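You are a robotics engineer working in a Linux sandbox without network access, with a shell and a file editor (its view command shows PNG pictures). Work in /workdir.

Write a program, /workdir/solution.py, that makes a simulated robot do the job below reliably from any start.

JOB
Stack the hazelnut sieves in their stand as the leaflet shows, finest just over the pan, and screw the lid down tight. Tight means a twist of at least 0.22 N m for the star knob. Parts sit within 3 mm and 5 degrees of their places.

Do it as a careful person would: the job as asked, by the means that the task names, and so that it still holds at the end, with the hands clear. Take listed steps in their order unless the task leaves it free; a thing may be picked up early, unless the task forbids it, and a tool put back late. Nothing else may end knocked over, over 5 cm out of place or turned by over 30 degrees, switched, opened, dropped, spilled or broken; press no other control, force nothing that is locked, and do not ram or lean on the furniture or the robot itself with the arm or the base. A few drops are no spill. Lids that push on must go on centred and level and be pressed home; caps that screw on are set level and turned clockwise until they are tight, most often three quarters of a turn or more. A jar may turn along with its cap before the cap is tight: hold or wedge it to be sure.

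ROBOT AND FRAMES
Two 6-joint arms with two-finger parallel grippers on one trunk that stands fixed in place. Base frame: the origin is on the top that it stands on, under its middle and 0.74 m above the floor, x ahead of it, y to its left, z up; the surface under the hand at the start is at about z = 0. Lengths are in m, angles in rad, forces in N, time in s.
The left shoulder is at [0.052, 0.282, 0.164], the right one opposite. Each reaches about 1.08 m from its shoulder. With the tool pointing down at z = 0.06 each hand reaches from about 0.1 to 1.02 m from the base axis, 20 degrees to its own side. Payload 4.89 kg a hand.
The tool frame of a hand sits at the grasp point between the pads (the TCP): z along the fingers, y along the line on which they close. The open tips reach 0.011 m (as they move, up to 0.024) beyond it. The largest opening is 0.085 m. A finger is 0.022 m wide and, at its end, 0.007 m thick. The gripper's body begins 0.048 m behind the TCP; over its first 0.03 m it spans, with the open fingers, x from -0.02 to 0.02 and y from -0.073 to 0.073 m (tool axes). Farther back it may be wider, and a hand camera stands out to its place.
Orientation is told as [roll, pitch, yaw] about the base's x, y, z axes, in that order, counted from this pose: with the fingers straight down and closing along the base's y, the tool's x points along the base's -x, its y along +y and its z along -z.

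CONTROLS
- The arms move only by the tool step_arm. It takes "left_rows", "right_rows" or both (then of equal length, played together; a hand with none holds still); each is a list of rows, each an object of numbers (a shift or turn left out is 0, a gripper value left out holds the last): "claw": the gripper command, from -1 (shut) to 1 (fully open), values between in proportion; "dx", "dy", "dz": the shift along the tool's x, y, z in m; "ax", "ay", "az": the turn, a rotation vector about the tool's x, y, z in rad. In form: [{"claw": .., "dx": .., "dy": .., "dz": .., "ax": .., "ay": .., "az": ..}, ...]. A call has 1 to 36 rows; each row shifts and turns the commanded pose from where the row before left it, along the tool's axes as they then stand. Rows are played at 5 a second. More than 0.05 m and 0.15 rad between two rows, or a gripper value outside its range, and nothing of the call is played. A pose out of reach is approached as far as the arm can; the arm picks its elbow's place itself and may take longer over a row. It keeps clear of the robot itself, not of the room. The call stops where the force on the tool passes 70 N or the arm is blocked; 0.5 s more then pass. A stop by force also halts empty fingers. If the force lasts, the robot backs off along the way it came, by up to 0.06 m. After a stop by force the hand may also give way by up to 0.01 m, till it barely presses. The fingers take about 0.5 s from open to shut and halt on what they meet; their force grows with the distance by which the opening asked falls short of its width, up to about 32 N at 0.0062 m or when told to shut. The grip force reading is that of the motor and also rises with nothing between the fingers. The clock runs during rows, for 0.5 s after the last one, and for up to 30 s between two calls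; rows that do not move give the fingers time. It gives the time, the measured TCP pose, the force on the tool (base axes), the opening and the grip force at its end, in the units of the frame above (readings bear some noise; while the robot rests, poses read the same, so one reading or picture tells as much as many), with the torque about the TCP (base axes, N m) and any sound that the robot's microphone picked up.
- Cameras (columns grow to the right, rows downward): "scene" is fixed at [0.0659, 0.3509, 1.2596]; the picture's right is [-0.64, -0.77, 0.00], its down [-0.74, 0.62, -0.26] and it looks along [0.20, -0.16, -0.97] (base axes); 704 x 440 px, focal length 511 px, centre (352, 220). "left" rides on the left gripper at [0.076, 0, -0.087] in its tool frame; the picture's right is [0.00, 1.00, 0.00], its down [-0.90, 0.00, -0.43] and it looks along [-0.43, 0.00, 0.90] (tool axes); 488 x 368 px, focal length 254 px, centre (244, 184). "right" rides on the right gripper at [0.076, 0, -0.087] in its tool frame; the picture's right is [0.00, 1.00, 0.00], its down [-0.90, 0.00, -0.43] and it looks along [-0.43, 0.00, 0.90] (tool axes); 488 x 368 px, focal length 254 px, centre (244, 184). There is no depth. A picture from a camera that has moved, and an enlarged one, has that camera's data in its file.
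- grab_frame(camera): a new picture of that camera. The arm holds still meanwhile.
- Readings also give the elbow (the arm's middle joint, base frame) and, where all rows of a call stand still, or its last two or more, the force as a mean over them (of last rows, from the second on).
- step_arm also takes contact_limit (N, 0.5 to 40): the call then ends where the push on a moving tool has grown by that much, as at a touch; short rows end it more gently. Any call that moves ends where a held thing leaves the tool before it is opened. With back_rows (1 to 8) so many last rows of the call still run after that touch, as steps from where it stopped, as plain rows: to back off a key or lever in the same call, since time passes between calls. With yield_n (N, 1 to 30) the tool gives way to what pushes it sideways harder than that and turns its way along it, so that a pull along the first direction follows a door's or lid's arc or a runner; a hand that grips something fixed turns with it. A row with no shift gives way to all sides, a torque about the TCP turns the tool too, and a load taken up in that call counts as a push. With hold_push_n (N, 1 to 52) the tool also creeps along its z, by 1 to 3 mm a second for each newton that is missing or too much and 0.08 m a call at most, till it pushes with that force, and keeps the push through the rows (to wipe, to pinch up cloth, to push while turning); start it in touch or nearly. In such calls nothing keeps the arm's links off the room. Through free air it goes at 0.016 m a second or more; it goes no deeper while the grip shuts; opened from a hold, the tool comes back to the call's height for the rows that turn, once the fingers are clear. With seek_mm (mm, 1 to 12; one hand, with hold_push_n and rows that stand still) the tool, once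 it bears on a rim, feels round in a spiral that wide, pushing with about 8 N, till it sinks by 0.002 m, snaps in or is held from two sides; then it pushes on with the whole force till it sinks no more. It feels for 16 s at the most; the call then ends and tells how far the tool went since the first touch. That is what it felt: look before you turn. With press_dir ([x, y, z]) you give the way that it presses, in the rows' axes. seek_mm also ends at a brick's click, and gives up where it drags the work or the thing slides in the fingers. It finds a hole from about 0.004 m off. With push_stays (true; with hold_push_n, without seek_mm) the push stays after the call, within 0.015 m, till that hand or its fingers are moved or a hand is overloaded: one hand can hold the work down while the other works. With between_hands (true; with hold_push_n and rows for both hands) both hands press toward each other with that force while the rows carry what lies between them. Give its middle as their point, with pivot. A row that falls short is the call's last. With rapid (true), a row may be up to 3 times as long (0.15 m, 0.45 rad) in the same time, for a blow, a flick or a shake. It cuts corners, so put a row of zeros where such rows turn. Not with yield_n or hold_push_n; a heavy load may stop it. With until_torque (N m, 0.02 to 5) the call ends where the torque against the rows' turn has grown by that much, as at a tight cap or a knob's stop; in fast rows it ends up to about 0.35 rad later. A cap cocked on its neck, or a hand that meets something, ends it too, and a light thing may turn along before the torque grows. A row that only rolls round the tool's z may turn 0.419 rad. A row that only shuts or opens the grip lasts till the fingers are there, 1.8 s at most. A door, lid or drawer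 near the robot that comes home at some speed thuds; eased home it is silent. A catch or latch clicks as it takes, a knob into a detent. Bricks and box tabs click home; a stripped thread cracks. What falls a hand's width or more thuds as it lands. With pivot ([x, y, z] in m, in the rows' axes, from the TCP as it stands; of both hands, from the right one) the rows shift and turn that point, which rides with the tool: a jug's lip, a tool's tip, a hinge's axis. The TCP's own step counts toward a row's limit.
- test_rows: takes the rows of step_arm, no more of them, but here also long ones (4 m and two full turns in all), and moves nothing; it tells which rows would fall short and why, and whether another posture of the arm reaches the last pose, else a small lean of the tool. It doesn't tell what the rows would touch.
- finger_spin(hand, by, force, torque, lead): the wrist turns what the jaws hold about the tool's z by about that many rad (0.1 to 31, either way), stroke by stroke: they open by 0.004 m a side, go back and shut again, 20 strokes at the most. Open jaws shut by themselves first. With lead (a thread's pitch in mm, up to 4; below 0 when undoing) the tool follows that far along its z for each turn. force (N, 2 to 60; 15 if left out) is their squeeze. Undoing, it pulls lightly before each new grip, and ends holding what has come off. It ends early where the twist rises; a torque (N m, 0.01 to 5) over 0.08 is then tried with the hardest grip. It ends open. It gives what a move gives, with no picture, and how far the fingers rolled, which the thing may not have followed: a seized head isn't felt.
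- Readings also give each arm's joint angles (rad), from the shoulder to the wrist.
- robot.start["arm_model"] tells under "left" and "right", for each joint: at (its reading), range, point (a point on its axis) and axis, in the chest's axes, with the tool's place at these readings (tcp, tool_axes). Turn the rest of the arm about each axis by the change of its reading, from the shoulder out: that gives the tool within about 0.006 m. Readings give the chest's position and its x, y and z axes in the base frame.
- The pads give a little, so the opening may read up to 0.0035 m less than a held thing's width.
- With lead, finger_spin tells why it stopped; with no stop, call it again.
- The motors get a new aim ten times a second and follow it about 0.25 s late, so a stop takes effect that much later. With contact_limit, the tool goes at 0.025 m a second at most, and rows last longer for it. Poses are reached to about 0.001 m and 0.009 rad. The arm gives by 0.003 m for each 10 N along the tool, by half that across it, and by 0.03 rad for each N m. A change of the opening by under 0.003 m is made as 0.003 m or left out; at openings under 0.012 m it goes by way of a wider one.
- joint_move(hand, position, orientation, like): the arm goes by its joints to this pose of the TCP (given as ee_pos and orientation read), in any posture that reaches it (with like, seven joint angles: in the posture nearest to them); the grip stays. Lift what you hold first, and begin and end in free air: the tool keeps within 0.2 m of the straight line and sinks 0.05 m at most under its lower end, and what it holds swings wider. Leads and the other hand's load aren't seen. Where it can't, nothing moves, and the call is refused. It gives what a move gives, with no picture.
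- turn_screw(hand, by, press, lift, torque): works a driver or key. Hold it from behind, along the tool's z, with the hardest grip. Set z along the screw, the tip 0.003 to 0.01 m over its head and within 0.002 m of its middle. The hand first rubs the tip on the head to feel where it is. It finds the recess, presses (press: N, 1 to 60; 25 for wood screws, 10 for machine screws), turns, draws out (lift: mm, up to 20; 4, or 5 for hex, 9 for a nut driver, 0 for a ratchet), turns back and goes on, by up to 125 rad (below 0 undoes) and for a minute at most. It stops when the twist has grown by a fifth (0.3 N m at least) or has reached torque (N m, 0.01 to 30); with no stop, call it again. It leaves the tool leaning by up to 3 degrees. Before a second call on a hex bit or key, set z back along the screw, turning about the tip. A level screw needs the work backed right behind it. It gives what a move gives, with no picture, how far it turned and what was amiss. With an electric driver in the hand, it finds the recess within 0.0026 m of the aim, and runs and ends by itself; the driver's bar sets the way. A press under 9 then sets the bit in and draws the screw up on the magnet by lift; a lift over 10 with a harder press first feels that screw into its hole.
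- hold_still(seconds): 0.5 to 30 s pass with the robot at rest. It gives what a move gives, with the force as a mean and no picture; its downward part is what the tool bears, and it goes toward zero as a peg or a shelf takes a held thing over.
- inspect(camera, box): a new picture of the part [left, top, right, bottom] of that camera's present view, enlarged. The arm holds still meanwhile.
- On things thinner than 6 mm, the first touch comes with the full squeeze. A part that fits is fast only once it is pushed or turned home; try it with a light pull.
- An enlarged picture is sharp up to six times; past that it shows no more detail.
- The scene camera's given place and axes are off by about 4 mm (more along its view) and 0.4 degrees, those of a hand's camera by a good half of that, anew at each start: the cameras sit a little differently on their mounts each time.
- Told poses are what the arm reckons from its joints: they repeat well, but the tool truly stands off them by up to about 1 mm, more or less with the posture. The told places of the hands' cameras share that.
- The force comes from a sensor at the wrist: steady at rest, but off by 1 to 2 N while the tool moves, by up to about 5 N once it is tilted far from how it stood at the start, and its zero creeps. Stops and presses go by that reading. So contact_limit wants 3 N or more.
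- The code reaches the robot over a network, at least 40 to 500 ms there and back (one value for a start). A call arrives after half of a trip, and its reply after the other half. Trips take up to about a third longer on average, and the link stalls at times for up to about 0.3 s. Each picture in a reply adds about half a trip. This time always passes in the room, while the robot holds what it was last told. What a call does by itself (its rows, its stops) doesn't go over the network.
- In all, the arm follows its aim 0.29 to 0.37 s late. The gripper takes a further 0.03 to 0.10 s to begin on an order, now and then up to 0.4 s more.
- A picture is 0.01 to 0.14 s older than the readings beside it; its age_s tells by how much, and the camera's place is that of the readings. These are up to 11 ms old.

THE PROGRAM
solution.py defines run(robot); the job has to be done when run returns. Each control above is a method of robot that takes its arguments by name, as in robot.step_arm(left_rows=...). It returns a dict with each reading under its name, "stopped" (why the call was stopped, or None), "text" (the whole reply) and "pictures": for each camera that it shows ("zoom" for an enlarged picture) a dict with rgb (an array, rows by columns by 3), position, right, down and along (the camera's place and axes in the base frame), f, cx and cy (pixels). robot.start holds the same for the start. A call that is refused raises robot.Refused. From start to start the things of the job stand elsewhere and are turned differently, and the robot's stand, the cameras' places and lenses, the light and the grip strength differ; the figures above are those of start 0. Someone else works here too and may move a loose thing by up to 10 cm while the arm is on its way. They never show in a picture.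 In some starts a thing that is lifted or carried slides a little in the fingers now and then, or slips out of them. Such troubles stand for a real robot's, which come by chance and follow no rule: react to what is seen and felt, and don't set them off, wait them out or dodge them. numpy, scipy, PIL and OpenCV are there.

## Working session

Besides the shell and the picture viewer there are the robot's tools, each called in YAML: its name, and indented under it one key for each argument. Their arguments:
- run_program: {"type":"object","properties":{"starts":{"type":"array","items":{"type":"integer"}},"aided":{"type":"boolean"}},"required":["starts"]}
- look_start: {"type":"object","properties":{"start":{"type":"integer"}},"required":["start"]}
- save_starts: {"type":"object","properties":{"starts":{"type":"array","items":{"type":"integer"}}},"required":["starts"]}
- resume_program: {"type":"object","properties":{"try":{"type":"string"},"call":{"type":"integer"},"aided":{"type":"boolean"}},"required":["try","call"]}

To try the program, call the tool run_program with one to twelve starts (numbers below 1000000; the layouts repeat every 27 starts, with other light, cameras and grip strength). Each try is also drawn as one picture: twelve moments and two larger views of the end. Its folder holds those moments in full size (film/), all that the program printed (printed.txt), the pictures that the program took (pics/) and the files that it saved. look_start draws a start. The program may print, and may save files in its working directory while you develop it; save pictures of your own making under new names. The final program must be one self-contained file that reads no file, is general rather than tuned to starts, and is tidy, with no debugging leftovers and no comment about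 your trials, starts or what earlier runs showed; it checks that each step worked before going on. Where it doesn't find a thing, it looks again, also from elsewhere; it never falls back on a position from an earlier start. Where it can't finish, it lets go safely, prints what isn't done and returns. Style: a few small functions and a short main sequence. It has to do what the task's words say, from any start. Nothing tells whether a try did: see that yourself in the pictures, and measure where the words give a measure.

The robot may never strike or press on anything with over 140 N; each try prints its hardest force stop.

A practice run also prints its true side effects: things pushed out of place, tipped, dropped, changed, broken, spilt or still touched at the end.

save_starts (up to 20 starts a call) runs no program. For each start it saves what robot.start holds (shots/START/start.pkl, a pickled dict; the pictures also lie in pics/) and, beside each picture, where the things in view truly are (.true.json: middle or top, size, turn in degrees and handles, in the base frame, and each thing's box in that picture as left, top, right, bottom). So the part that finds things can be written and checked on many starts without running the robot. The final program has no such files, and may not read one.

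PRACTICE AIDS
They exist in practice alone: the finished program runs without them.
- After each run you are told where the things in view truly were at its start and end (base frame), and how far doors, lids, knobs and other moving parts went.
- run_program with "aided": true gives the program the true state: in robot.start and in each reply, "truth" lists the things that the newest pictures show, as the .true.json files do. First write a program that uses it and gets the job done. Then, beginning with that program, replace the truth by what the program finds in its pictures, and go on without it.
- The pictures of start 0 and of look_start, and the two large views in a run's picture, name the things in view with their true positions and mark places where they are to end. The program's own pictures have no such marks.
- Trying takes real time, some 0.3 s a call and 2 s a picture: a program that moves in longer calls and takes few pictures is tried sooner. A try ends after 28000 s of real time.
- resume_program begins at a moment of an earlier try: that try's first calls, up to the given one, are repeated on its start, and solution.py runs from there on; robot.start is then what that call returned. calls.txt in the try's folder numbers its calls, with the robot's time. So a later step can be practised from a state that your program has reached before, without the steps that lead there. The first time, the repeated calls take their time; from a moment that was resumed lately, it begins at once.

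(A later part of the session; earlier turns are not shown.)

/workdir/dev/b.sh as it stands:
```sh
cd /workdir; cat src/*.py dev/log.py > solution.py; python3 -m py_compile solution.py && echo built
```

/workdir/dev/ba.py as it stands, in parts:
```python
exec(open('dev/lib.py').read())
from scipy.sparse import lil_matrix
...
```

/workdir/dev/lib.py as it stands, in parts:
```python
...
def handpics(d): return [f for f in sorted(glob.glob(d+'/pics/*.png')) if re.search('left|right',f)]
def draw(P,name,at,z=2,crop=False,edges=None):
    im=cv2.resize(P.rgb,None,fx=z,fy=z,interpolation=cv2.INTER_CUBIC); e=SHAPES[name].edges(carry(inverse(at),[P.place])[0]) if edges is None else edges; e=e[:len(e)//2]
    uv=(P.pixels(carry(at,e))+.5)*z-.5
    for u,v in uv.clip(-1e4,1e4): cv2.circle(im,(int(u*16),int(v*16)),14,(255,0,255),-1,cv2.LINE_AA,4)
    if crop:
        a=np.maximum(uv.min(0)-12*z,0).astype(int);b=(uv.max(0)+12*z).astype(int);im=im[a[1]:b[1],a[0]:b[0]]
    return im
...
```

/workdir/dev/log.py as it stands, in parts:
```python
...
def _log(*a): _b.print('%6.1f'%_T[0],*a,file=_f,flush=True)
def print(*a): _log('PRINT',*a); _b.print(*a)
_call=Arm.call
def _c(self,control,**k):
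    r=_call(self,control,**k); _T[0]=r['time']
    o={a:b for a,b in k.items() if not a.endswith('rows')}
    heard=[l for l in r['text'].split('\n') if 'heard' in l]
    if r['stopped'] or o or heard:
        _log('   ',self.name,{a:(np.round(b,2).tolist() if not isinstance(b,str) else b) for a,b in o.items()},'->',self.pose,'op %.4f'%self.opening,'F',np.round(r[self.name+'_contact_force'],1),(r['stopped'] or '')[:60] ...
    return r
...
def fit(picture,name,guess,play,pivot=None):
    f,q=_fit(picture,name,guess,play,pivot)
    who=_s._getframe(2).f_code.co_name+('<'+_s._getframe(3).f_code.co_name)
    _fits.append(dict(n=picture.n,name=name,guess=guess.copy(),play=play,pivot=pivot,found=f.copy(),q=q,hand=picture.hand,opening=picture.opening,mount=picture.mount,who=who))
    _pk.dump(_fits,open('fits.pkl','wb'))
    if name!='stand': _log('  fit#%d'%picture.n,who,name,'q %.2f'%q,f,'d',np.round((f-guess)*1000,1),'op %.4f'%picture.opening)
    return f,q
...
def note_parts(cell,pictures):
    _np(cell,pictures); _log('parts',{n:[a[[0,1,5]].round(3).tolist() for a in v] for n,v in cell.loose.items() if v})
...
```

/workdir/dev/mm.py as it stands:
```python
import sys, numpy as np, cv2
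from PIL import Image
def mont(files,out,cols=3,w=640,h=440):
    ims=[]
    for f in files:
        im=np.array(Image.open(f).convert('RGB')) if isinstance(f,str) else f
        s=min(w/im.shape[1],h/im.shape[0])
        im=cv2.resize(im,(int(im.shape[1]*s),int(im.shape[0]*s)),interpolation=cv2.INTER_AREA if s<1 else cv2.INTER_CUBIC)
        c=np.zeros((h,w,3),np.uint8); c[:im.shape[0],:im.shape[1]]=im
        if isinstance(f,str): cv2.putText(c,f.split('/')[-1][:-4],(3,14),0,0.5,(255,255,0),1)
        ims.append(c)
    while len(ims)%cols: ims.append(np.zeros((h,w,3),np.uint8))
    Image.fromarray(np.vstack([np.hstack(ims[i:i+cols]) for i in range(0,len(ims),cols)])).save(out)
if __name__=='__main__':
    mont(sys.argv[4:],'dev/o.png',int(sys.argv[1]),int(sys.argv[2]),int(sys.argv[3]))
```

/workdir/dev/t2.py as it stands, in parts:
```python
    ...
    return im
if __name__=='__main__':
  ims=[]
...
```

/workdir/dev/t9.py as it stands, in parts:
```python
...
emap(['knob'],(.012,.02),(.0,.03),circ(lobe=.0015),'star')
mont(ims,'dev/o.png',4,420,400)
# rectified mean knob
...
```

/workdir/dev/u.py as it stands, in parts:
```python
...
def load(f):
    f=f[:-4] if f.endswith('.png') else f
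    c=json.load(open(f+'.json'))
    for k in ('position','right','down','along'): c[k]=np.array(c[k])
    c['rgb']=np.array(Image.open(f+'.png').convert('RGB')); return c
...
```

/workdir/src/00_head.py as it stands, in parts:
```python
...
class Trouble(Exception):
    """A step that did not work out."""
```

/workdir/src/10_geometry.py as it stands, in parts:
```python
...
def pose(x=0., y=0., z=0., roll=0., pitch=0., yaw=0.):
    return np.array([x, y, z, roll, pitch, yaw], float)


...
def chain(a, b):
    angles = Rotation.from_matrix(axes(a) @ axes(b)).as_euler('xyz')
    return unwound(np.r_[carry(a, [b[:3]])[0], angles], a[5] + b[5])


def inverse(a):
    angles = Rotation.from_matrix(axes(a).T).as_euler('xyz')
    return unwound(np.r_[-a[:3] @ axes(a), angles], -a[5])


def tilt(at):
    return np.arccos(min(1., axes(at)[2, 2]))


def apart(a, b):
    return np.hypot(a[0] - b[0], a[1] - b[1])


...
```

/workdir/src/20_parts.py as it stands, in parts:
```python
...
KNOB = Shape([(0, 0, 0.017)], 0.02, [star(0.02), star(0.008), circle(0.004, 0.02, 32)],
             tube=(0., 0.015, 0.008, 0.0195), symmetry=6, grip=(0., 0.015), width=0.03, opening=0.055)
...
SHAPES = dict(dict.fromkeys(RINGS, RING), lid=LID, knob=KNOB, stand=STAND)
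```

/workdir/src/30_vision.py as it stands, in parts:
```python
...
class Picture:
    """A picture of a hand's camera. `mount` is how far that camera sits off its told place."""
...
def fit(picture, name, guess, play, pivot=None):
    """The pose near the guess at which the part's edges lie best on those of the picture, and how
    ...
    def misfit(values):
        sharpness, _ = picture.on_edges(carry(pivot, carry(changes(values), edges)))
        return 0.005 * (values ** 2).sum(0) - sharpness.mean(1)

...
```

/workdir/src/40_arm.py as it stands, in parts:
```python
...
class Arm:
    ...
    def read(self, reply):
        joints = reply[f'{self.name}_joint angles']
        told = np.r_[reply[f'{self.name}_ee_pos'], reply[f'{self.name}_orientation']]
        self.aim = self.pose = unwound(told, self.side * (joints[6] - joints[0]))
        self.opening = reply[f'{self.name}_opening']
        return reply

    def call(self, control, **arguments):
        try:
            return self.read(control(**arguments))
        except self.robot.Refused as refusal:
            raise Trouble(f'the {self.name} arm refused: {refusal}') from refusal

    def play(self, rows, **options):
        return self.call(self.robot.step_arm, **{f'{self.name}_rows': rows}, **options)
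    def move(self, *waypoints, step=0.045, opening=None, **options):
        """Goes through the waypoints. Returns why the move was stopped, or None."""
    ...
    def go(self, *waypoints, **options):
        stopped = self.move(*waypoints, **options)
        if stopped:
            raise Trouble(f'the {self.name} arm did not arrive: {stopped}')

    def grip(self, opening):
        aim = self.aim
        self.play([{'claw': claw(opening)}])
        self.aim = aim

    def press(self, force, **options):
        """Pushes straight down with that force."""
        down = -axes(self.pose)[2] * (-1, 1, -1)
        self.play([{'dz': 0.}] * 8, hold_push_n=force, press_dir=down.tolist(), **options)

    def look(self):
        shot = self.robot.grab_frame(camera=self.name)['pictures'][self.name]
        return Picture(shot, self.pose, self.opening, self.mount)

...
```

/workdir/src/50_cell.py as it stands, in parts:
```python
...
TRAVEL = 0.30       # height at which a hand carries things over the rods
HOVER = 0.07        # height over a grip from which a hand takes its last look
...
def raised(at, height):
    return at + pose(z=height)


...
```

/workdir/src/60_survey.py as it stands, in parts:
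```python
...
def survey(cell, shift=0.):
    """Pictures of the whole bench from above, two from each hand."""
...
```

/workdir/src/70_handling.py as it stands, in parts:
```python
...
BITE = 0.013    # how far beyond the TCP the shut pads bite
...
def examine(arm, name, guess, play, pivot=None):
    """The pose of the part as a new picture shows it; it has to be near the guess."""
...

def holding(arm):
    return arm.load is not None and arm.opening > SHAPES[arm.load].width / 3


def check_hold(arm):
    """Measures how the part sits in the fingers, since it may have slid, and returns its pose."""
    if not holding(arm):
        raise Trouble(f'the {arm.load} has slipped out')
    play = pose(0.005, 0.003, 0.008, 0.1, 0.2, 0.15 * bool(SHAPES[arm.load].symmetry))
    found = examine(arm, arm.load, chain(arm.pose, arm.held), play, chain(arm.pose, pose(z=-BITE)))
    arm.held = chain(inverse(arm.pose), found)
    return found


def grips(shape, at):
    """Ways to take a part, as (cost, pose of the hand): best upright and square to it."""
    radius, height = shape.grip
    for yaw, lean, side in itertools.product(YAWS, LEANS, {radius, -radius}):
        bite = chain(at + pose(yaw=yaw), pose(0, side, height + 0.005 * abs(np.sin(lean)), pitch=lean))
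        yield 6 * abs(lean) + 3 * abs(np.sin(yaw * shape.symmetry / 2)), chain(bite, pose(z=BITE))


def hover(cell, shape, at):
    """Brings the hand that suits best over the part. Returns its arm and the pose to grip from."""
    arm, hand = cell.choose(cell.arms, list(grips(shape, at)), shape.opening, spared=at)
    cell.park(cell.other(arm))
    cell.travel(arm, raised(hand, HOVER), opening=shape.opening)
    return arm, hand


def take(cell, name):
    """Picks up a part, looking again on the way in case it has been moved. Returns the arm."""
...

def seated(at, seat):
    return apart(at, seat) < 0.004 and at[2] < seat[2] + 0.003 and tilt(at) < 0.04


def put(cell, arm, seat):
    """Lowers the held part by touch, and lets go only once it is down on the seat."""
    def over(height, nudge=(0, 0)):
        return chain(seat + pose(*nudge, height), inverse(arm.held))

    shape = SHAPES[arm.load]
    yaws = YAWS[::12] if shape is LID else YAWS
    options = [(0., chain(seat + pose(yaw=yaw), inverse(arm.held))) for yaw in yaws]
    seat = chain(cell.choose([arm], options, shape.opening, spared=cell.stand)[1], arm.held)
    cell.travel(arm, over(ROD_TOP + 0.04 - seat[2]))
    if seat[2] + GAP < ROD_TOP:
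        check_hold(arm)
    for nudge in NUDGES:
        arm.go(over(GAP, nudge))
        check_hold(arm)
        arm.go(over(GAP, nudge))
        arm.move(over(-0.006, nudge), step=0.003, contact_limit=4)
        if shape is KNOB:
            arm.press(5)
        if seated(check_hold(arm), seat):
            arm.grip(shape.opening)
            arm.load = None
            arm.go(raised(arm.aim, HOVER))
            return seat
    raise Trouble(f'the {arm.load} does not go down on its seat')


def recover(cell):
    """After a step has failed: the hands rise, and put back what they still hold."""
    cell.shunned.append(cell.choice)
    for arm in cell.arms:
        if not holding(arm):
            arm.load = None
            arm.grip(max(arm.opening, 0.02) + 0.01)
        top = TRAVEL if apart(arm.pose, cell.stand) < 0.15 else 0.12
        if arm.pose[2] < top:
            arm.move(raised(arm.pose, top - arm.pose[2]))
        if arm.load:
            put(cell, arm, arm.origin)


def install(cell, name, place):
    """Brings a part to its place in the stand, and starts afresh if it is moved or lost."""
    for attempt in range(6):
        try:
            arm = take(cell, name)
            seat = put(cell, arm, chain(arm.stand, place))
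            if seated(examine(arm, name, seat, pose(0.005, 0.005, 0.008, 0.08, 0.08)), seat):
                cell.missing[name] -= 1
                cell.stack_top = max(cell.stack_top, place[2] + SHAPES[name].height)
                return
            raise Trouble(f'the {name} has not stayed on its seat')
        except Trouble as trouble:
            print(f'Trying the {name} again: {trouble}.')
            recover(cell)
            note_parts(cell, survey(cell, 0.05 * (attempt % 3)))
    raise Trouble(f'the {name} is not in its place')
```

```bash
cd /workdir && cut -c1-230 runs/022_start55/log.txt | head -120
```

```text
  12.8 parts {'red': [[0.584, -0.19, 0.0]], 'yellow': [[0.476, 0.426, 0.0]], 'green': [[0.12, -0.154, 0.0]], 'blue': [[0.276, 0.25, 0.0]], 'lid': [[0.468, 0.194, 0.0]], 'pan': [[0.384, -0.25, 0.0]], 'knob': [[0.216, -0.006, 0.0], 
  37.7 calib left [-0.0023  0.0009 -0.0019  0.002  -0.0086  0.0065] [ 0.3791 -0.0298  0.0068]
  66.8 calib right [ 0.0003 -0.0032  0.0002 -0.0002  0.0011  0.0001] [ 0.379  -0.0309 -0.0024]
  66.8 choose right [ 0.3548 -0.1993  0.036   0.      0.      0.5236]
  72.8   fit#14 take<install pan q 0.54 [ 0.385  -0.2519  0.      0.      0.      0.    ] d [ 1.  -1.9  0.   0.   0.   0. ] op 0.0304
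  72.8 choose right [ 0.3557 -0.2013  0.036   0.      0.      0.5236]
  78.3     right {'contact_limit': 5} -> [ 0.3567 -0.2012  0.0354 -0.002  -0.002   0.527 ] op 0.0304 F [0.2 0.1 0.6]   
  78.3   fit#15 take<install pan q 0.51 [ 0.3852 -0.2521  0.      0.      0.      0.    ] d [ 0.2 -0.1  0.   0.   0.   0. ] op 0.0304
  80.8   fit#16 check_hold<take pan q 0.51 [ 0.3851 -0.2528  0.0683 -0.0008 -0.005   0.0024] d [ 0.5 -0.5 -1.2 -4.6 -2.5 -0. ] op 0.0029
  80.8 choose right [ 0.322  -0.0157  0.0675  0.0052 -0.0001  1.3066]
  84.3   fit#17 check_hold<put pan q 0.55 [ 0.3788 -0.0312  0.2629 -0.0026  0.0075  0.7804] d [-0.4  0.2 -0.8 -3.   4.8  0. ] op 0.0029
  86.4   fit#18 check_hold<put pan q 0.61 [ 0.3784 -0.0315  0.0657 -0.005   0.0021  0.7804] d [-0.5 -0.4  0.1 -2.9  1.3  0. ] op 0.0029
  91.0     right {'contact_limit': 4} -> [ 0.3236 -0.0155  0.0705  0.003  -0.01    1.304 ] op 0.0029 F [ 0.3 -0.1 -1.7] stopped in row 13 (right hand): the force on the tool change  
  91.0   fit#19 check_hold<put pan q 0.58 [ 0.3798 -0.0304  0.0331  0.0011 -0.0048  0.7804] d [ 0.   0.4  0.6  4.  -1.3  0. ] op 0.0029
  92.3   fit#20 check_hold<put pan q 0.62 [ 0.3779 -0.0309  0.0653  0.0041 -0.0037  0.7894] d [-0.2 -0.1 -0.1 -0.9 -0.  -0. ] op 0.0029
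  96.8     right {'contact_limit': 4} -> [ 0.3233 -0.0159  0.0713  0.009  -0.004   1.304 ] op 0.0029 F [ 0.2 -0.2 -1.5] stopped in row 13 (right hand): the force on the tool change  
  96.8   fit#21 check_hold<put pan q 0.58 [ 0.3792 -0.0309  0.0335  0.0005  0.0029  0.7805] d [ 0.2  0.2  0.1 -1.9 -0.5 -0. ] op 0.0029
  98.2   fit#22 check_hold<put pan q 0.60 [ 0.3789 -0.0312  0.0604  0.0003  0.0048  0.7815] d [-0.1 -0.3 -5.  -0.1  1.9  0. ] op 0.0025
 102.7     right {'contact_limit': 4} -> [ 0.3239 -0.0154  0.0771  0.005  -0.01    1.312 ] op 0.0029 F [ 0.2 -0.3 -1.4] stopped in row 13 (right hand): the force on the tool change  
 102.7   fit#23 check_hold<put pan q 0.58 [ 0.3803 -0.0303  0.0328  0.005  -0.005   0.7884] d [ 0.3 -0.2 -1.8  5.1 -2.5 -0. ] op 0.0029
 105.2   fit#24 install<run pan q 0.62 [ 0.3794 -0.0319  0.0296  0.0032  0.0084  0.783 ] d [ 0.4 -1.  -0.4  3.2  8.4  0. ] op 0.0300
 105.2 choose right [ 0.5689 -0.1335  0.036   0.      0.      0.2618]
 110.4   fit#25 take<install red q 0.57 [ 0.586  -0.1872  0.      0.      0.      0.    ] d [2.  2.8 0.  0.  0.  0. ] op 0.0300
 110.4 choose right [ 0.5709 -0.1307  0.036   0.      0.      0.2618]
 115.6     right {'contact_limit': 5} -> [ 0.5709 -0.1304  0.0361  0.003   0.003   0.258 ] op 0.0300 F [0.4 0.  0.1]   
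 115.6   fit#26 take<install red q 0.54 [ 0.586  -0.1872  0.      0.      0.      0.    ] d [-0. -0.  0.  0.  0.  0.] op 0.0300
 118.2   fit#27 check_hold<take red q 0.53 [ 0.5856 -0.1883  0.0682  0.0067 -0.0072 -0.0039] d [ -0.2  -0.9  -1.4   2.7 -11.4  -0.1] op 0.0047
 118.2 choose right [ 0.322  -0.0146  0.0994  0.0004  0.0117  1.3066]
 121.2     right {} -> [ 0.4779 -0.0871  0.301  -0.002   0.007   0.653 ] op 0.0000 F [ 0.4 -0.2 -0.2] stopped in row 9 (right hand): the held thing left the tool; ['heard: thud'] 
 121.2 PRINT Trying the red again: the right arm did not arrive: stopped in row 9 (right hand): the held thing left the tool; the commanded pose is now the measured one.
 135.4 parts {'red': [[0.56, -0.166, 0.0]], 'yellow': [[0.472, 0.43, 0.0]], 'green': [[0.128, -0.146, 0.0]], 'blue': [[0.28, 0.254, 0.0]], 'lid': [[0.468, 0.202, 0.0]], 'knob': [[0.22, -0.006, 0.0], [0.352, -0.474, 0.0]]}
 135.4 choose right [ 0.56   -0.2245  0.036   0.      0.      0.    ]
 142.4   fit#32 take<install red q 0.61 [ 0.5579 -0.1752  0.      0.      0.      0.    ] d [-2.1 -9.2  0.   0.   0.   0. ] op 0.0300
 142.4 choose right [ 0.5579 -0.2337  0.036   0.      0.      0.    ]
 147.6     right {'contact_limit': 5} -> [ 0.5579 -0.2341  0.0358 -0.003  -0.003   0.    ] op 0.0300 F [0.3 0.1 0.5]   
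 147.6   fit#33 take<install red q 0.55 [ 0.5578 -0.1751  0.      0.      0.      0.    ] d [-0.1  0.1  0.   0.   0.   0. ] op 0.0300
 150.0   fit#34 check_hold<take red q 0.57 [ 0.5568 -0.1772  0.0686 -0.0062  0.0035 -0.    ] d [-0.9 -1.2 -0.8 -1.2  5.5 -0. ] op 0.0044
 150.0 choose right [ 0.4342 -0.0156  0.0987  0.0012 -0.0055  1.8302]
 155.3   fit#35 check_hold<put red q 0.63 [ 0.3777 -0.0302  0.2632  0.0138  0.0148  1.8311] d [-1.7  0.4 -1.  15.  16.4  0.1] op 0.0044
 157.3   fit#36 check_hold<put red q 0.64 [ 0.3776 -0.0315  0.0966 -0.0068 -0.0136  1.8288] d [ -0.8  -0.2  -0.7 -10.7 -18.4  -0. ] op 0.0044
 162.4     right {'contact_limit': 4} -> [ 0.4366 -0.0153  0.0982  0.002  -0.005   1.829 ] op 0.0044 F [ 0.7 -0.3  0.1] stopped in row 14 (right hand): the force on the tool change  
 162.4   fit#37 check_hold<put red q 0.61 [ 0.3791 -0.0307  0.0604  0.0039 -0.0001  1.8289] d [ 0.3 -0.3  0.5 -1.3  1.5 -0. ] op 0.0044
 165.1   fit#38 install<run red q 0.66 [ 0.3795 -0.031   0.0605 -0.0026  0.0114  1.8302] d [ 0.6 -0.1 -1.5 -2.6 11.4  0. ] op 0.0300
 165.1 choose left [0.4428 0.4807 0.036  0.     0.     0.5236]
 172.7   fit#39 take<install yellow q 0.68 [0.4754 0.4359 0.     0.     0.     0.    ] d [3.4 5.9 0.  0.  0.  0. ] op 0.0300
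 172.7 choose left [0.4462 0.4866 0.036  0.     0.     0.5236]
 177.9     left {'contact_limit': 5} -> [ 0.4458  0.4866  0.036  -0.002   0.      0.526 ] op 0.0300 F [-1.  -1.   0.5]   
 177.9   fit#40 take<install yellow q 0.66 [0.4755 0.4357 0.     0.     0.     0.    ] d [ 0.1 -0.2  0.   0.   0.   0. ] op 0.0300
 180.5 PRINT Trying the yellow again: the yellow has slipped out.
 198.2 parts {'yellow': [[0.472, 0.434, 0.0]], 'green': [[0.128, -0.142, 0.0]], 'blue': [[0.28, 0.254, 0.0]], 'lid': [[0.468, 0.206, 0.0]], 'knob': [[0.22, -0.006, 0.0], [0.348, -0.478, 0.0]]}
 198.2 choose left [0.4871 0.3775 0.036  0.     0.     0.2618]
 205.0   fit#45 take<install yellow q 0.68 [0.4732 0.4393 0.     0.     0.     0.    ] d [1.2 5.3 0.  0.  0.  0. ] op 0.0304
 205.0 choose left [0.4883 0.3828 0.036  0.     0.     0.2618]
 210.3     left {'contact_limit': 5} -> [ 0.4878  0.3822  0.0355 -0.004  -0.003   0.262 ] op 0.0304 F [-0.2  0.1  0. ]   
 210.3   fit#46 take<install yellow q 0.57 [0.4732 0.4394 0.     0.     0.     0.    ] d [0.  0.1 0.  0.  0.  0. ] op 0.0304
 212.6   fit#47 check_hold<take yellow q 0.62 [ 0.4707  0.4387  0.0687  0.     -0.0017  0.0002] d [-2.2 -0.2 -0.7  3.2 -1.9  0. ] op 0.0040
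 212.6 choose left [ 0.323  -0.0476  0.1308 -0.0026  0.0026 -1.3022]
 217.5   fit#48 check_hold<put yellow q 0.65 [ 0.3766 -0.0306  0.2632 -0.0144  0.0129 -1.5618] d [ -1.5  -0.1   0.5 -11.9   9.   -0. ] op 0.0036
 219.4   fit#49 check_hold<put yellow q 0.67 [ 0.379  -0.0304  0.1278  0.0035  0.0001 -1.5617] d [-0.1  0.  -0.3  2.6  1.8  0. ] op 0.0036
 224.3     left {'contact_limit': 4} -> [ 0.3249 -0.0479  0.1297  0.007  -0.011  -1.3   ] op 0.0036 F [-0.8  0.   0.1] stopped in row 14 (left hand): the force on the tool changed  
 224.3   fit#50 check_hold<put yellow q 0.66 [ 0.38   -0.0307  0.0937  0.0062 -0.0045 -1.5617] d [ 0.3 -0.2  0.   2.7 -4.6 -0. ] op 0.0036
 227.0   fit#51 install<run yellow q 0.67 [ 0.3795 -0.0304  0.0935  0.0011 -0.0035 -1.564 ] d [ 0.4 -0.6 -0.5  1.1 -3.5  0. ] op 0.0300
 227.0 choose left [ 0.1787 -0.1127  0.036   0.      0.     -1.0472]
 230.0   fit#52 take<install green q 0.68 [ 0.1237 -0.149   0.      0.      0.      0.    ] d [-4.3 -7.   0.   0.   0.   0. ] op 0.0300
 230.0 choose left [ 0.1744 -0.1197  0.036   0.      0.     -1.0472]
 235.4     left {'contact_limit': 5} -> [ 0.1739 -0.1193  0.0363  0.      0.003  -1.051 ] op 0.0300 F [-0.4 -0.3  0. ]   
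 235.4   fit#53 take<install green q 0.63 [ 0.1234 -0.1489  0.      0.      0.      0.    ] d [-0.3  0.   0.   0.   0.   0. ] op 0.0300
 238.0   fit#54 check_hold<take green q 0.68 [ 0.1227 -0.1478  0.0691 -0.0041 -0.0051 -0.0038] d [-0.4  0.2 -1.2 -7.7 -4.9  0. ] op 0.0029
 238.0 choose left [ 0.4378 -0.0301  0.1632 -0.0004  0.0091 -1.564 ]
 242.0   fit#55 check_hold<put green q 0.64 [ 0.3782 -0.0295  0.2631 -0.0098  0.0012 -0.5168] d [-1.1 -0.8 -0.2 -1.3  0.8  0. ] op 0.0029
 243.9   fit#56 check_hold<put green q 0.67 [ 0.3799 -0.0294  0.1611 -0.0006 -0.0001 -0.5148] d [ 1.   0.5  0.3  3.8 -2.1 -0. ] op 0.0029
 248.7     left {'contact_limit': 4} -> [ 0.4386 -0.0295  0.1623 -0.004   0.005  -1.562 ] op 0.0029 F [-0.6  0.4  1.4] stopped in row 14 (left hand): the force on the tool changed  
 248.7   fit#57 check_hold<put green q 0.65 [ 0.3791 -0.0297  0.1256 -0.005  -0.0013 -0.5148] d [-0.5  0.2  0.2 -2.2 -1.1  0. ] op 0.0029
 251.4   fit#58 install<run green q 0.70 [ 0.3795 -0.0298  0.1253  0.0037 -0.0029 -0.5168] d [ 0.5  0.1 -0.7  3.7 -2.9  0. ] op 0.0300
 251.4 choose left [ 0.2649  0.1975  0.036   0.      0.     -0.2618]
 256.7   fit#59 take<install blue q 0.70 [0.2743 0.2533 0.     0.     0.     0.    ] d [-5.7 -0.7  0.   0.   0.   0. ] op 0.0300
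 256.7 choose left [ 0.2591  0.1968  0.036   0.      0.     -0.2618]
 262.1     left {'contact_limit': 5} -> [ 0.2594  0.1975  0.0359  0.005  -0.002  -0.264 ] op 0.0300 F [-0.8 -0.7  0.6]   
 262.1   fit#60 take<install blue q 0.63 [0.274  0.2533 0.     0.     0.     0.    ] d [-0.3  0.   0.   0.   0.   0. ] op 0.0300
 264.4   fit#61 check_hold<take blue q 0.68 [ 0.2709  0.2543  0.0696 -0.0016 -0.0019 -0.0022] d [-3.   0.4 -0.4  0.3 -6.5  0. ] op 0.0036
 264.4 choose left [ 0.3406 -0.0734  0.1945 -0.002   0.0062 -0.7786]
 269.3   fit#62 check_hold<put blue q 0.64 [ 0.379  -0.0286  0.2647 -0.0057 -0.0017 -0.5152] d [ 0.2 -0.6  0.1 -3.4 -1.1  0. ] op 0.0036
 270.8   fit#63 check_hold<put blue q 0.64 [ 0.3795 -0.029   0.1934  0.0018 -0.0025 -0.5162] d [-0.1  0.2  0.1  1.8  0.8 -0. ] op 0.0036
 275.7     left {'contact_limit': 4} -> [ 0.3405 -0.0727  0.1939  0.004   0.005  -0.778 ] op 0.0036 F [-0.3  0.4  0.8] stopped in row 14 (left hand): the force on the tool changed  
 275.7   fit#64 check_hold<put blue q 0.64 [ 0.3791 -0.0294  0.1582  0.0019 -0.0032 -0.5162] d [-0.1  0.1  0.2 -1.9 -0.2  0. ] op 0.0036
 278.2   fit#65 install<run blue q 0.69 [ 0.3794 -0.0293  0.1577  0.0044 -0.0032 -0.5168] d [ 0.3  0.6 -0.3  4.4 -3.2  0. ] op 0.0300
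 278.2 choose left [0.468 0.206 0.044 0.    0.    0.   ]
 282.5   fit#66 take<install lid q 0.73 [0.4672 0.2056 0.     0.     0.     0.0767] d [-0.8 -0.4  0.   0.   0.  76.7] op 0.0500
 282.5 choose left [0.4672 0.2056 0.044  0.     0.     0.0767]
 287.4     left {'contact_limit': 5} -> [0.4672 0.2055 0.0431 0.     0.005  0.077 ] op 0.0500 F [-0.7 -0.5 -0.5]   
 287.4   fit#67 take<install lid q 0.72 [0.467  0.2053 0.     0.     0.     0.0767] d [-0.2 -0.3  0.   0.   0.   0. ] op 0.0500
 290.3   fit#68 check_hold<take lid q 0.70 [ 0.4671  0.2057  0.0701 -0.0013 -0.0066  0.0774] d [  0.3   0.6   0.6  -1.3 -11.6   0.4] op 0.0249
 290.3 choose left [ 0.3792 -0.0305  0.2334  0.0013  0.0116  0.0064]
 294.8   fit#69 check_hold<put lid q 0.72 [ 0.3783 -0.0306  0.2246  0.0009 -0.0019  0.0119] d [-0.4 -0.1  0.1  4.2  0.7  3.5] op 0.0249
 299.7     left {'contact_limit': 4} -> [ 0.3794 -0.0303  0.2335 -0.002   0.009   0.    ] op 0.0249 F [-0.6 -0.5 -2.5] stopped in row 14 (left hand): the force on the tool changed  
 299.7   fit#70 check_hold<put lid q 0.65 [ 0.3792 -0.0299  0.19    0.0005 -0.0044  0.0025] d [ 0.3  0.  -0.2 -0.4 -2.5 -1.4] op 0.0249
 302.3   fit#71 install<run lid q 0.66 [ 0.3795 -0.0298  0.1897  0.0056  0.0014  0.0068] d [ 0.5  0.1 -0.3  5.6  1.4  0. ] op 0.0503
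 302.3 choose left [ 0.22   -0.006   0.028   0.      0.     -1.0472]
 306.6   fit#72 take<install knob q 0.75 [ 0.2177 -0.0055  0.      0.      0.      0.3809] d [ -2.3   0.5   0.    0.    0.  380.9] op 0.0553
 306.6 choose left [ 0.2177 -0.0055  0.028   0.      0.     -0.6663]
 312.1     left {'contact_limit': 5} -> [ 0.2176 -0.0054  0.0271 -0.002   0.     -0.67  ] op 0.0553 F [-1.1 -0.2  0.3]   
 312.1   fit#73 take<install knob q 0.71 [ 0.2174 -0.0056  0.      0.      0.      0.3809] d [-0.4 -0.1  0.   0.   0.   0. ] op 0.0553
 315.2   fit#74 check_hold<take knob q 0.79 [ 0.2171 -0.0062  0.0705  0.0259  0.0237  0.3817] d [-0.9 -0.   1.4 26.9 22.   4.5] op 0.0329
 315.2 choose left [ 0.3789  0.0485  0.2401  0.0058 -0.0343 -1.3065]
 319.5   fit#75 check_hold<put knob q 0.74 [ 0.3779  0.0474  0.2485 -0.003  -0.0008 -0.1071] d [ -0.1  -0.6   0.1  -4.    2.4 147.2] op 0.0315
 323.7     left {'contact_limit': 4} -> [ 0.3793  0.0494  0.2485  0.009  -0.033  -1.45  ] op 0.0315 F [-0.9  1.4 -0.9] stopped in row 11 (left hand): the force on the tool changed  
 326.0     left {'hold_push_n': 5, 'press_dir': [0.03, -0.01, 1.0]} -> [ 0.3797  0.0496  0.2403  0.007  -0.03   -1.45  ] op 0.0315 F [1.4 2.5 0.7]   
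 326.0   fit#76 check_hold<put knob q 0.77 [ 0.3793  0.0499  0.2149  0.0406 -0.0084 -0.2436] d [  0.2   1.    1.1  39.7 -11.2   7.6] op 0.0315
 327.2   fit#77 check_hold<put knob q 0.74 [ 0.3779  0.0477  0.248   0.0123 -0.0021 -0.275 ] d [  0.2   0.2  -0.4  15.3  -1.7 -19.5] op 0.0315
 331.0     left {'contact_limit': 4} -> [ 0.3788  0.0483  0.2503 -0.019  -0.08   -1.445 ] op 0.0315 F [-0.6 -0.1  1. ] stopped in row 10 (left hand): the force on the tool changed  
 333.3     left {'hold_push_n': 5, 'press_dir': [0.08, 0.02, 1.0]} -> [ 0.3789  0.0483  0.2503 -0.019  -0.08   -1.445 ] op 0.0315 F [-1.1  0.1  3.3]   
 333.3   fit#78 check_hold<put knob q 0.75 [ 0.3776  0.0466  0.2239 -0.011   0.0057 -0.2117] d [ -0.6  -0.9  -0.7 -11.    9.6  47.5] op 0.0315
 334.5   fit#79 check_hold<put knob q 0.73 [ 0.3804  0.0473  0.246  -0.0122 -0.0001 -0.2535] d [  0.2  -1.   -1.1 -11.   -5.   -2.1] op 0.0315
 338.4     left {'contact_limit': 4} -> [ 0.3807  0.0504  0.2484 -0.01   -0.061  -1.487 ] op 0.0315 F [-1.3 -0.7 -0.7] stopped in row 11 (left hand): the force on the tool changed  
 340.7     left {'hold_push_n': 5, 'press_dir': [0.06, 0.01, 1.0]} -> [ 0.3802  0.0501  0.2403 -0.012  -0.059  -1.487 ] op 0.0315 F [-4.9 -0.2  3.7]   
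 340.7   fit#80 check_hold<put knob q 0.76 [ 0.3787  0.0494  0.2137  0.0307  0.0186 -0.2789] d [ -0.5   1.4   1.   30.6  17.5 -23.6] op 0.0315
 343.6   fit#81 install<run knob q 0.72 [ 0.3794  0.0491  0.214   0.0448 -0.0071 -0.255 ] d [ 0.8  1.   0.5 44.8 -7.1  0. ] op 0.0553
 343.6 PRINT Trying the knob again: the knob has not stayed on its seat.
 360.6 parts {'knob': [[0.352, -0.478, 0.0], [0.596, 0.026, 0.0]]}
 360.6 choose right [ 0.352  -0.478   0.028   0.      0.     -1.0472]
```

View /workdir/runs/022_start55/film.png

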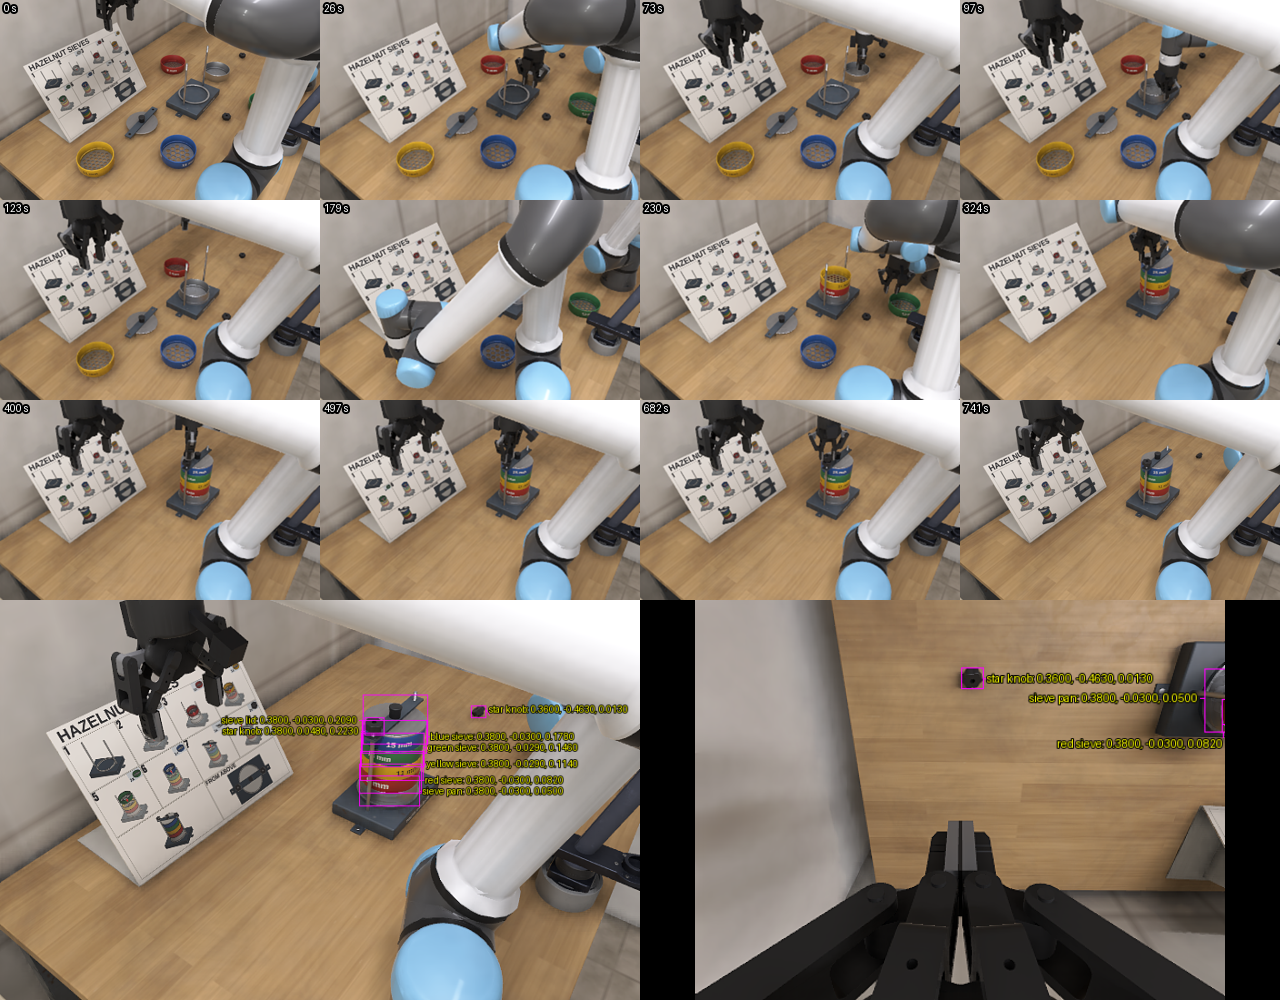

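```bash
cd /workdir && tail -n +121 runs/022_start55/log.txt | cut -c1-170 | head -14; echo ...; tail -n 12 runs/022_start55/log.txt | cut -c1-200; sed -n 1,3p runs/022_start55/calls.txt; grep -n -i "thud\|left the tool" runs/022_start55/calls.txt | cut -c1-200; ls runs/022_start55/pics | wc -l
```

```text
 365.3   fit#86 take<install knob q 0.68 [ 0.3492 -0.4778  0.      0.      0.      0.4946] d [ -2.8   0.2   0.    0.    0.  494.6] op 0.0553
 365.3 choose right [ 0.3492 -0.4778  0.028   0.      0.     -0.5526]
 370.7     right {'contact_limit': 5} -> [ 0.3495 -0.4774  0.0275  0.     -0.003  -0.557 ] op 0.0553 F [-0.2  0.2  0.6]   
 370.7   fit#87 take<install knob q 0.64 [ 0.3489 -0.478   0.      0.      0.      0.4946] d [-0.2 -0.2  0.   0.   0.   0. ] op 0.0553
 373.0   fit#88 check_hold<take knob q 0.72 [ 0.3501 -0.4783  0.0678  0.037  -0.0273  0.5261] d [  1.   -0.8  -1.9  39.6 -25.8  35.9] op 0.0340
 373.0 choose right [ 0.3768  0.0468  0.2433 -0.0414 -0.0229  0.7472]
 378.5   fit#89 check_hold<put knob q 0.67 [ 0.3767  0.0466  0.2509 -0.0182  0.0114  1.9737] d [ -2.1  -0.4   2.2 -21.3   9.  139.7] op 0.0336
 381.9     right {'contact_limit': 4} -> [ 0.3794  0.0475  0.2607 -0.024  -0.01    0.607 ] op 0.0336 F [0.  0.1 1.1] stopped in row 8 (right hand): the force on the tool 
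 384.1     right {'hold_push_n': 5, 'press_dir': [0.01, 0.02, 1.0]} -> [ 0.3794  0.0475  0.2606 -0.024  -0.01    0.607 ] op 0.0336 F [-0.2  0.   3.2]   
 384.1   fit#90 check_hold<put knob q 0.68 [ 0.3789  0.0478  0.2322  0.0401 -0.0299  1.8435] d [ -0.2   0.3  -0.7  43.7 -27.4  13.5] op 0.0336
 385.4   fit#91 check_hold<put knob q 0.66 [ 0.3802  0.0447  0.2475 -0.01    0.0795  1.8312] d [ 0.8 -1.5  0.5 -8.9 79.2  3.1] op 0.0336
 388.8     right {'contact_limit': 4} -> [ 0.3786  0.0473  0.2606  0.016  -0.053   0.587 ] op 0.0336 F [0.3 0.1 0.6] stopped in row 7 (right hand): the force on the tool 
 391.0     right {'hold_push_n': 5, 'press_dir': [0.05, -0.02, 1.0]} -> [ 0.3786  0.0473  0.2605  0.016  -0.053   0.587 ] op 0.0336 F [-0.5 -0.5  4.8]   
 391.0   fit#92 check_hold<put knob q 0.68 [ 0.3784  0.0487  0.2328  0.013  -0.0772  1.8264] d [ -0.8   1.    0.3   9.7 -74.6  -4.1] op 0.0336
...
 715.8 PRINT Trying the knob again: the knob does not go down on its seat.
 717.9 choose right [ 0.3466 -0.477   0.0268 -0.015  -0.0769 -1.2665]
 723.6   fit#173 check_hold<put knob q 0.73 [ 0.3483 -0.4793  0.2624  0.0041 -0.0489 -0.0788] d [ -0.2  -2.1  -0.7   2.  -48.7  -6. ] op 0.0315
 725.8   fit#174 check_hold<put knob q 0.72 [ 0.3479 -0.4781  0.0345 -0.0041  0.021  -0.1113] d [ -0.7   0.4   0.1  -3.1  25.7 -40.7] op 0.0315
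 730.5     right {'contact_limit': 4} -> [ 0.3498 -0.4767  0.0272 -0.037  -0.073  -1.22  ] op 0.0315 F [-0.4  0.1  1.1] stopped in row 14 (right hand): the force on the tool change  
 732.7     right {'hold_push_n': 5, 'press_dir': [0.07, 0.04, 1.0]} -> [ 0.3494 -0.4762  0.0271 -0.037  -0.073  -1.22  ] op 0.0315 F [-2.1  0.4  7. ]   
 732.7   fit#175 check_hold<put knob q 0.66 [ 0.349  -0.4785  0.0002 -0.0246 -0.041   0.0218] d [ -0.    0.1   0.5 -19.7 -39.7  98.7] op 0.0315
 734.1   fit#176 check_hold<put knob q 0.70 [ 0.3467 -0.4778  0.0321  0.0129  0.0523 -0.1999] d [  -0.3   -0.4   -0.8   10.4   49.2 -127.4] op 0.0315
 736.1     right {'contact_limit': 4} -> [ 0.348  -0.4753  0.0565 -0.03   -0.065  -1.187 ] op 0.0000 F [-0.7  0.1  0.4] stopped in row 3 (right hand): the held thing left the tool;  
 738.4     right {'hold_push_n': 5, 'press_dir': [0.06, 0.03, 1.0]} -> [ 0.3481 -0.4756  0.049  -0.03   -0.066  -1.187 ] op 0.0000 F [-1.7 -0.3  6.2]   
 738.4 PRINT Not done: the knob has slipped out.
 740.8 END
1 1.5 s step_arm
2 1.5 s grab_frame
3 3.1 s step_arm
356
```

```bash
cd /workdir && cat > dev/sf.py <<'EOF'
# show fits: python3 dev/sf.py RUN n1 n2 ...   (picture numbers of the log)
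exec(open('dev/lib.py').read())
import pickle
def fitsof(d): return pickle.load(open(d+'/fits.pkl','rb'))
def picof(d,F):
    c=load(handpics(d)[F['n']]); P=Picture(c,F['hand'],F['opening'],F['mount']); P.rgb=c['rgb']; return P
if __name__=='__main__' and sys.argv[0].endswith('sf.py'):
    d=glob.glob('runs/'+sys.argv[1]+'*')[0]; FS={F['n']:F for F in fitsof(d)}; ims=[]
    for a in sys.argv[2:]:
        n=int(a.strip('cr'))
        if n not in FS: ims.append(load(handpics(d)[n])['rgb']); continue
        F=FS[n]; P=picof(d,F); P.rgb=(255*(P.rgb/255.)**.7).astype(np.uint8)
        im=np.ascontiguousarray(draw(P,F['name'],F['found'],z=4 if 'c' in a else 2,crop='c' in a,edges=np.zeros((2,3)) if a[-1]=='r' and 'c' not in a else None)); cv2.putText(im,f"{n} q{F['q']:.2f}",(4,24),0,.8,(255,255,0),2); ims.append(im)
    k=len(ims); cols=min(k,4 if k!=6 else 3); mont(ims,'dev/o.png',cols,min(640,1800//cols),min(480,1400//cols))
EOF
python3 dev/sf.py 022 74c 75c 76c 77c 78c 80c 81c 19
```

```text
(no output)
```

View /workdir/dev/o.png

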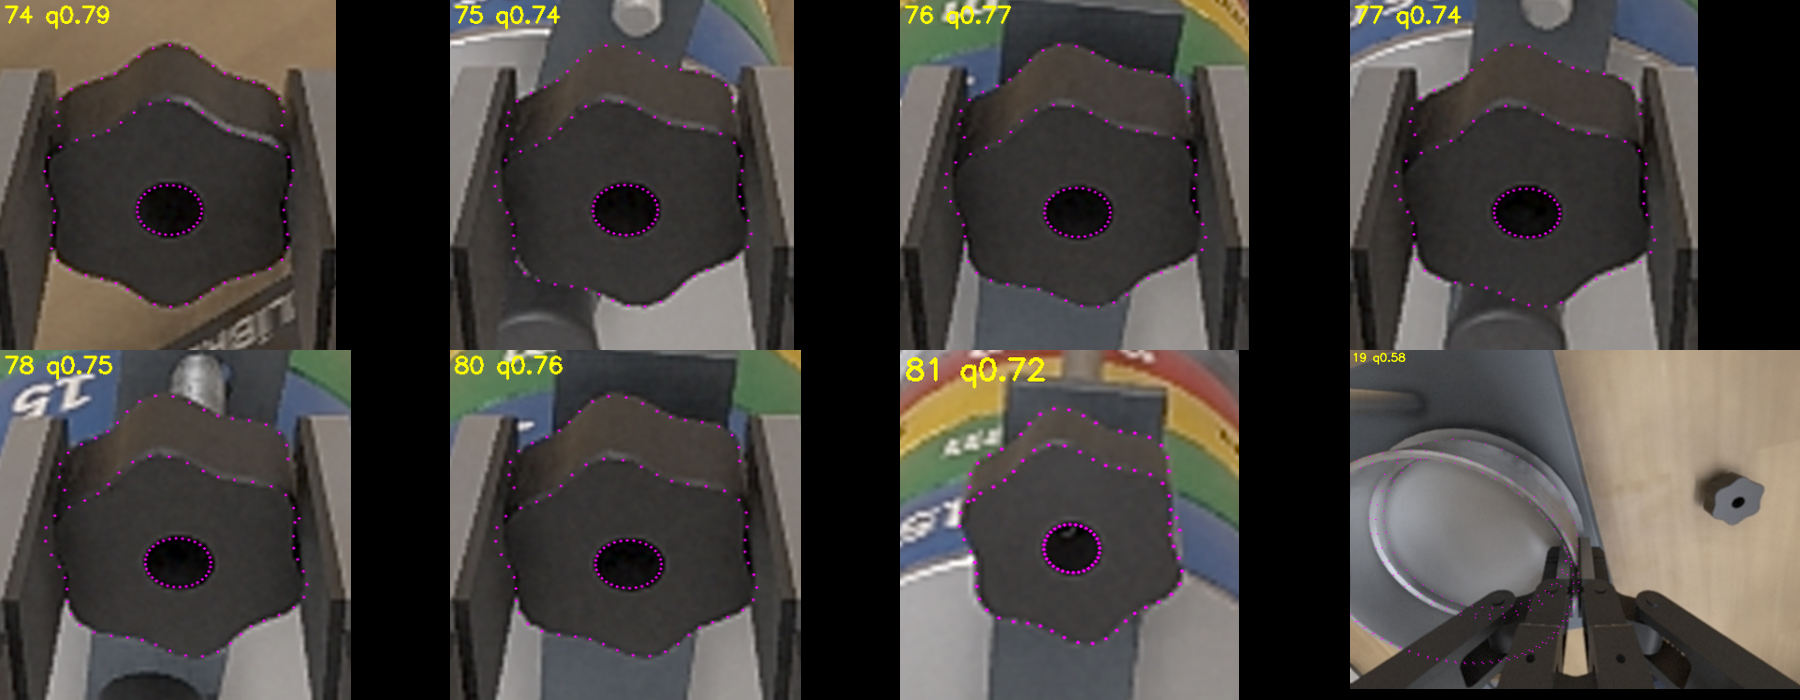

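```bash
cd /workdir && cat > dev/t12.py <<'EOF'
exec(open('dev/sf.py').read().split("if __name__")[0])
d='runs/022_start55'; FS=fitsof(d)
src=open('src/30_vision.py').read()
K=[F for F in FS if F['name']=='knob' and F['who'].startswith('check')][:30]
PP=[picof(d,F) for F in K]
for w in ('0.005 * (values ** 2)','0.03 * abs(values)','0.08 * abs(values)'):
    exec(src.replace('0.005 * (values ** 2)',w)); out=[]
    for F,P in zip(K,PP):
        h=chain(inverse(F['hand']),F['guess']); h[:5]=(0,0,-.028,0,0)
        f,q=fit(P,'knob',chain(F['hand'],h),pose(.005,.003,.008,.1,.2,.3),F['pivot']); out.append(np.r_[chain(inverse(F['hand']),f)[:5]*1000,q*100])
    out=np.array(out); print(w); print(out[:7].mean(0).round(1),out[:7].std(0).round(1)); print(out[7:20].mean(0).round(1),out[7:20].std(0).round(1))
EOF
python3 dev/t12.py
```

```text
0.005 * (values ** 2)
[ -0.6  -0.7 -26.5  61.1  14.2  75.2] [ 0.6  0.2  0.7 19.5  7.5  2.2]
[ -0.7   0.6 -27.8  53.8 -25.8  68.1] [ 0.7  0.5  0.7 23.5 22.9  1.5]
0.03 * abs(values)
[ -0.5  -0.9 -26.5  56.   21.7  75.1] [ 0.6  0.3  0.7 20.8  5.4  2.2]
[ -0.1  -0.2 -28.   10.5   3.8  68.2] [ 0.3  0.3  0.3 19.1  6.5  1.7]
0.08 * abs(values)
[ -0.1  -0.7 -26.6  32.1  11.8  73.3] [ 0.6  0.3  0.7 28.9 10.2  3. ]
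[ -0.   -0.1 -28.    2.2   0.8  67.8] [0.1 0.3 0.1 8.4 2.6 1.4]
```

```bash
cd /workdir && python3 - <<'EOF'
import re
def sub(f,a,b):
    s=open(f).read(); assert a in s,(f,a); open(f,'w').write(s.replace(a,b))
sub('src/30_vision.py','0.005 * (values ** 2)','0.04 * abs(values)')
sub('src/40_arm.py','''        try:
            return self.read(control(**arguments))
        except self.robot.Refused as refusal:
            raise Trouble(f'the {self.name} arm refused: {refusal}') from refusal
''','''        try:
            reply = self.read(control(**arguments))
        except self.robot.Refused as refusal:
            raise Trouble(f'the {self.name} arm refused: {refusal}') from refusal
        if self.load and self.opening < SHAPES[self.load].width / 3:
            self.load = None
            raise Trouble('it has slipped out of the fingers')
        return reply
''')
s=open('src/70_handling.py').read()
a=s.index('def holding('); b=s.index('def grips(')
s=s[:a]+'''def check_hold(arm):
    """Measures how the part sits in the fingers, since it may have slid, and returns its pose."""
    shape = SHAPES[arm.load]
    play = pose(0.005, 0.003, 0.008, 0.1 * (shape is not KNOB), 0.2, 0.05 * shape.symmetry)
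    found = examine(arm, arm.load, chain(arm.pose, arm.held), play, chain(arm.pose, pose(z=-BITE)))
    arm.held = chain(inverse(arm.pose), found)
    return found


'''+s[b:]
s=s.replace('''def seated(at, seat):
    return apart(at, seat) < 0.004 and at[2] < seat[2] + 0.003 and tilt(at) < 0.04
''','''def seated(shape, at, seat):
    return apart(at, seat) < 0.004 and at[2] + shape.discs[0, 2] * tilt(at) < seat[2] + 0.004
''')
s=s.replace('''        if shape is KNOB:
            arm.press(5)
        if seated(check_hold(arm), seat):
            arm.grip(shape.opening)
            arm.load = None
            arm.go(raised(arm.aim, HOVER))
            return seat
''','''        arm.press(6)
        if seated(shape, check_hold(arm), seat):
            arm.load = None
            arm.grip(shape.opening)
            arm.go(raised(arm.aim, HOVER))
            return
''')
a=s.index('def recover(')
s=s[:a]+'''def recover(cell):
    """After a step has failed: the hands rise, and put back what they still hold."""
    cell.shunned.append(cell.choice)
    for arm in cell.arms:
        if not arm.load:
            arm.grip(max(arm.opening, 0.02) + 0.01)
        top = TRAVEL if apart(arm.pose, cell.stand) < 0.15 else 0.12
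        if arm.pose[2] < top:
            arm.move(raised(arm.pose, top - arm.pose[2]))
        if arm.load:
            put(cell, arm, arm.origin)


def in_place(arm, name, place):
    """Whether that hand, which is over the stand, sees the part on its seat."""
    seat, shape = chain(arm.stand, place), SHAPES[name]
    play = pose(0.005, 0.005, 0.008, 0.08, 0.08, 0.6 * (shape is KNOB))
    found, quality = fit(arm.look(), name, seat, play)
    return quality > 0.5 and seated(shape, found, seat)


def install(cell, name, place):
    """Brings a part to its place in the stand, and starts afresh if it is moved or lost."""
    cell.stack_top = place[2]
    for attempt in range(6):
        try:
            arm = take(cell, name)
            put(cell, arm, chain(arm.stand, place))
        except Trouble as trouble:
            print(f'Trouble with the {name}: {trouble}.')
            recover(cell)
            arm, _ = hover(cell, SHAPES[name], chain(cell.stand, place))
        if in_place(arm, name, place):
            cell.missing[name] -= 1
            return
        note_parts(cell, survey(cell, 0.05 * (attempt % 3)))
    raise Trouble(f'the {name} is not in its place')


'''
open('src/70_handling.py','w').write(s)
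s=open('dev/log.py').read()
s=s.replace("""    r=_call(self,control,**k); _T[0]=r['time']
""","""    z0=self.pose.copy(); ld=self.load
    try: r=_call(self,control,**k); _T[0]=r['time']
    except Trouble as e: _log('   LOST',ld,self.name,z0[:3],'->',self.pose[:3],len(list(k.values())[0]),e); raise
""").replace("who=_s._getframe(2).f_code.co_name+('<'+_s._getframe(3).f_code.co_name)","who='<'.join([n for n in (_s._getframe(i).f_code.co_name for i in (1,2,3)) if n!='examine'][:2])")
open('dev/log.py','w').write(s)
EOF
sh dev/b.sh
```

```text
built
```

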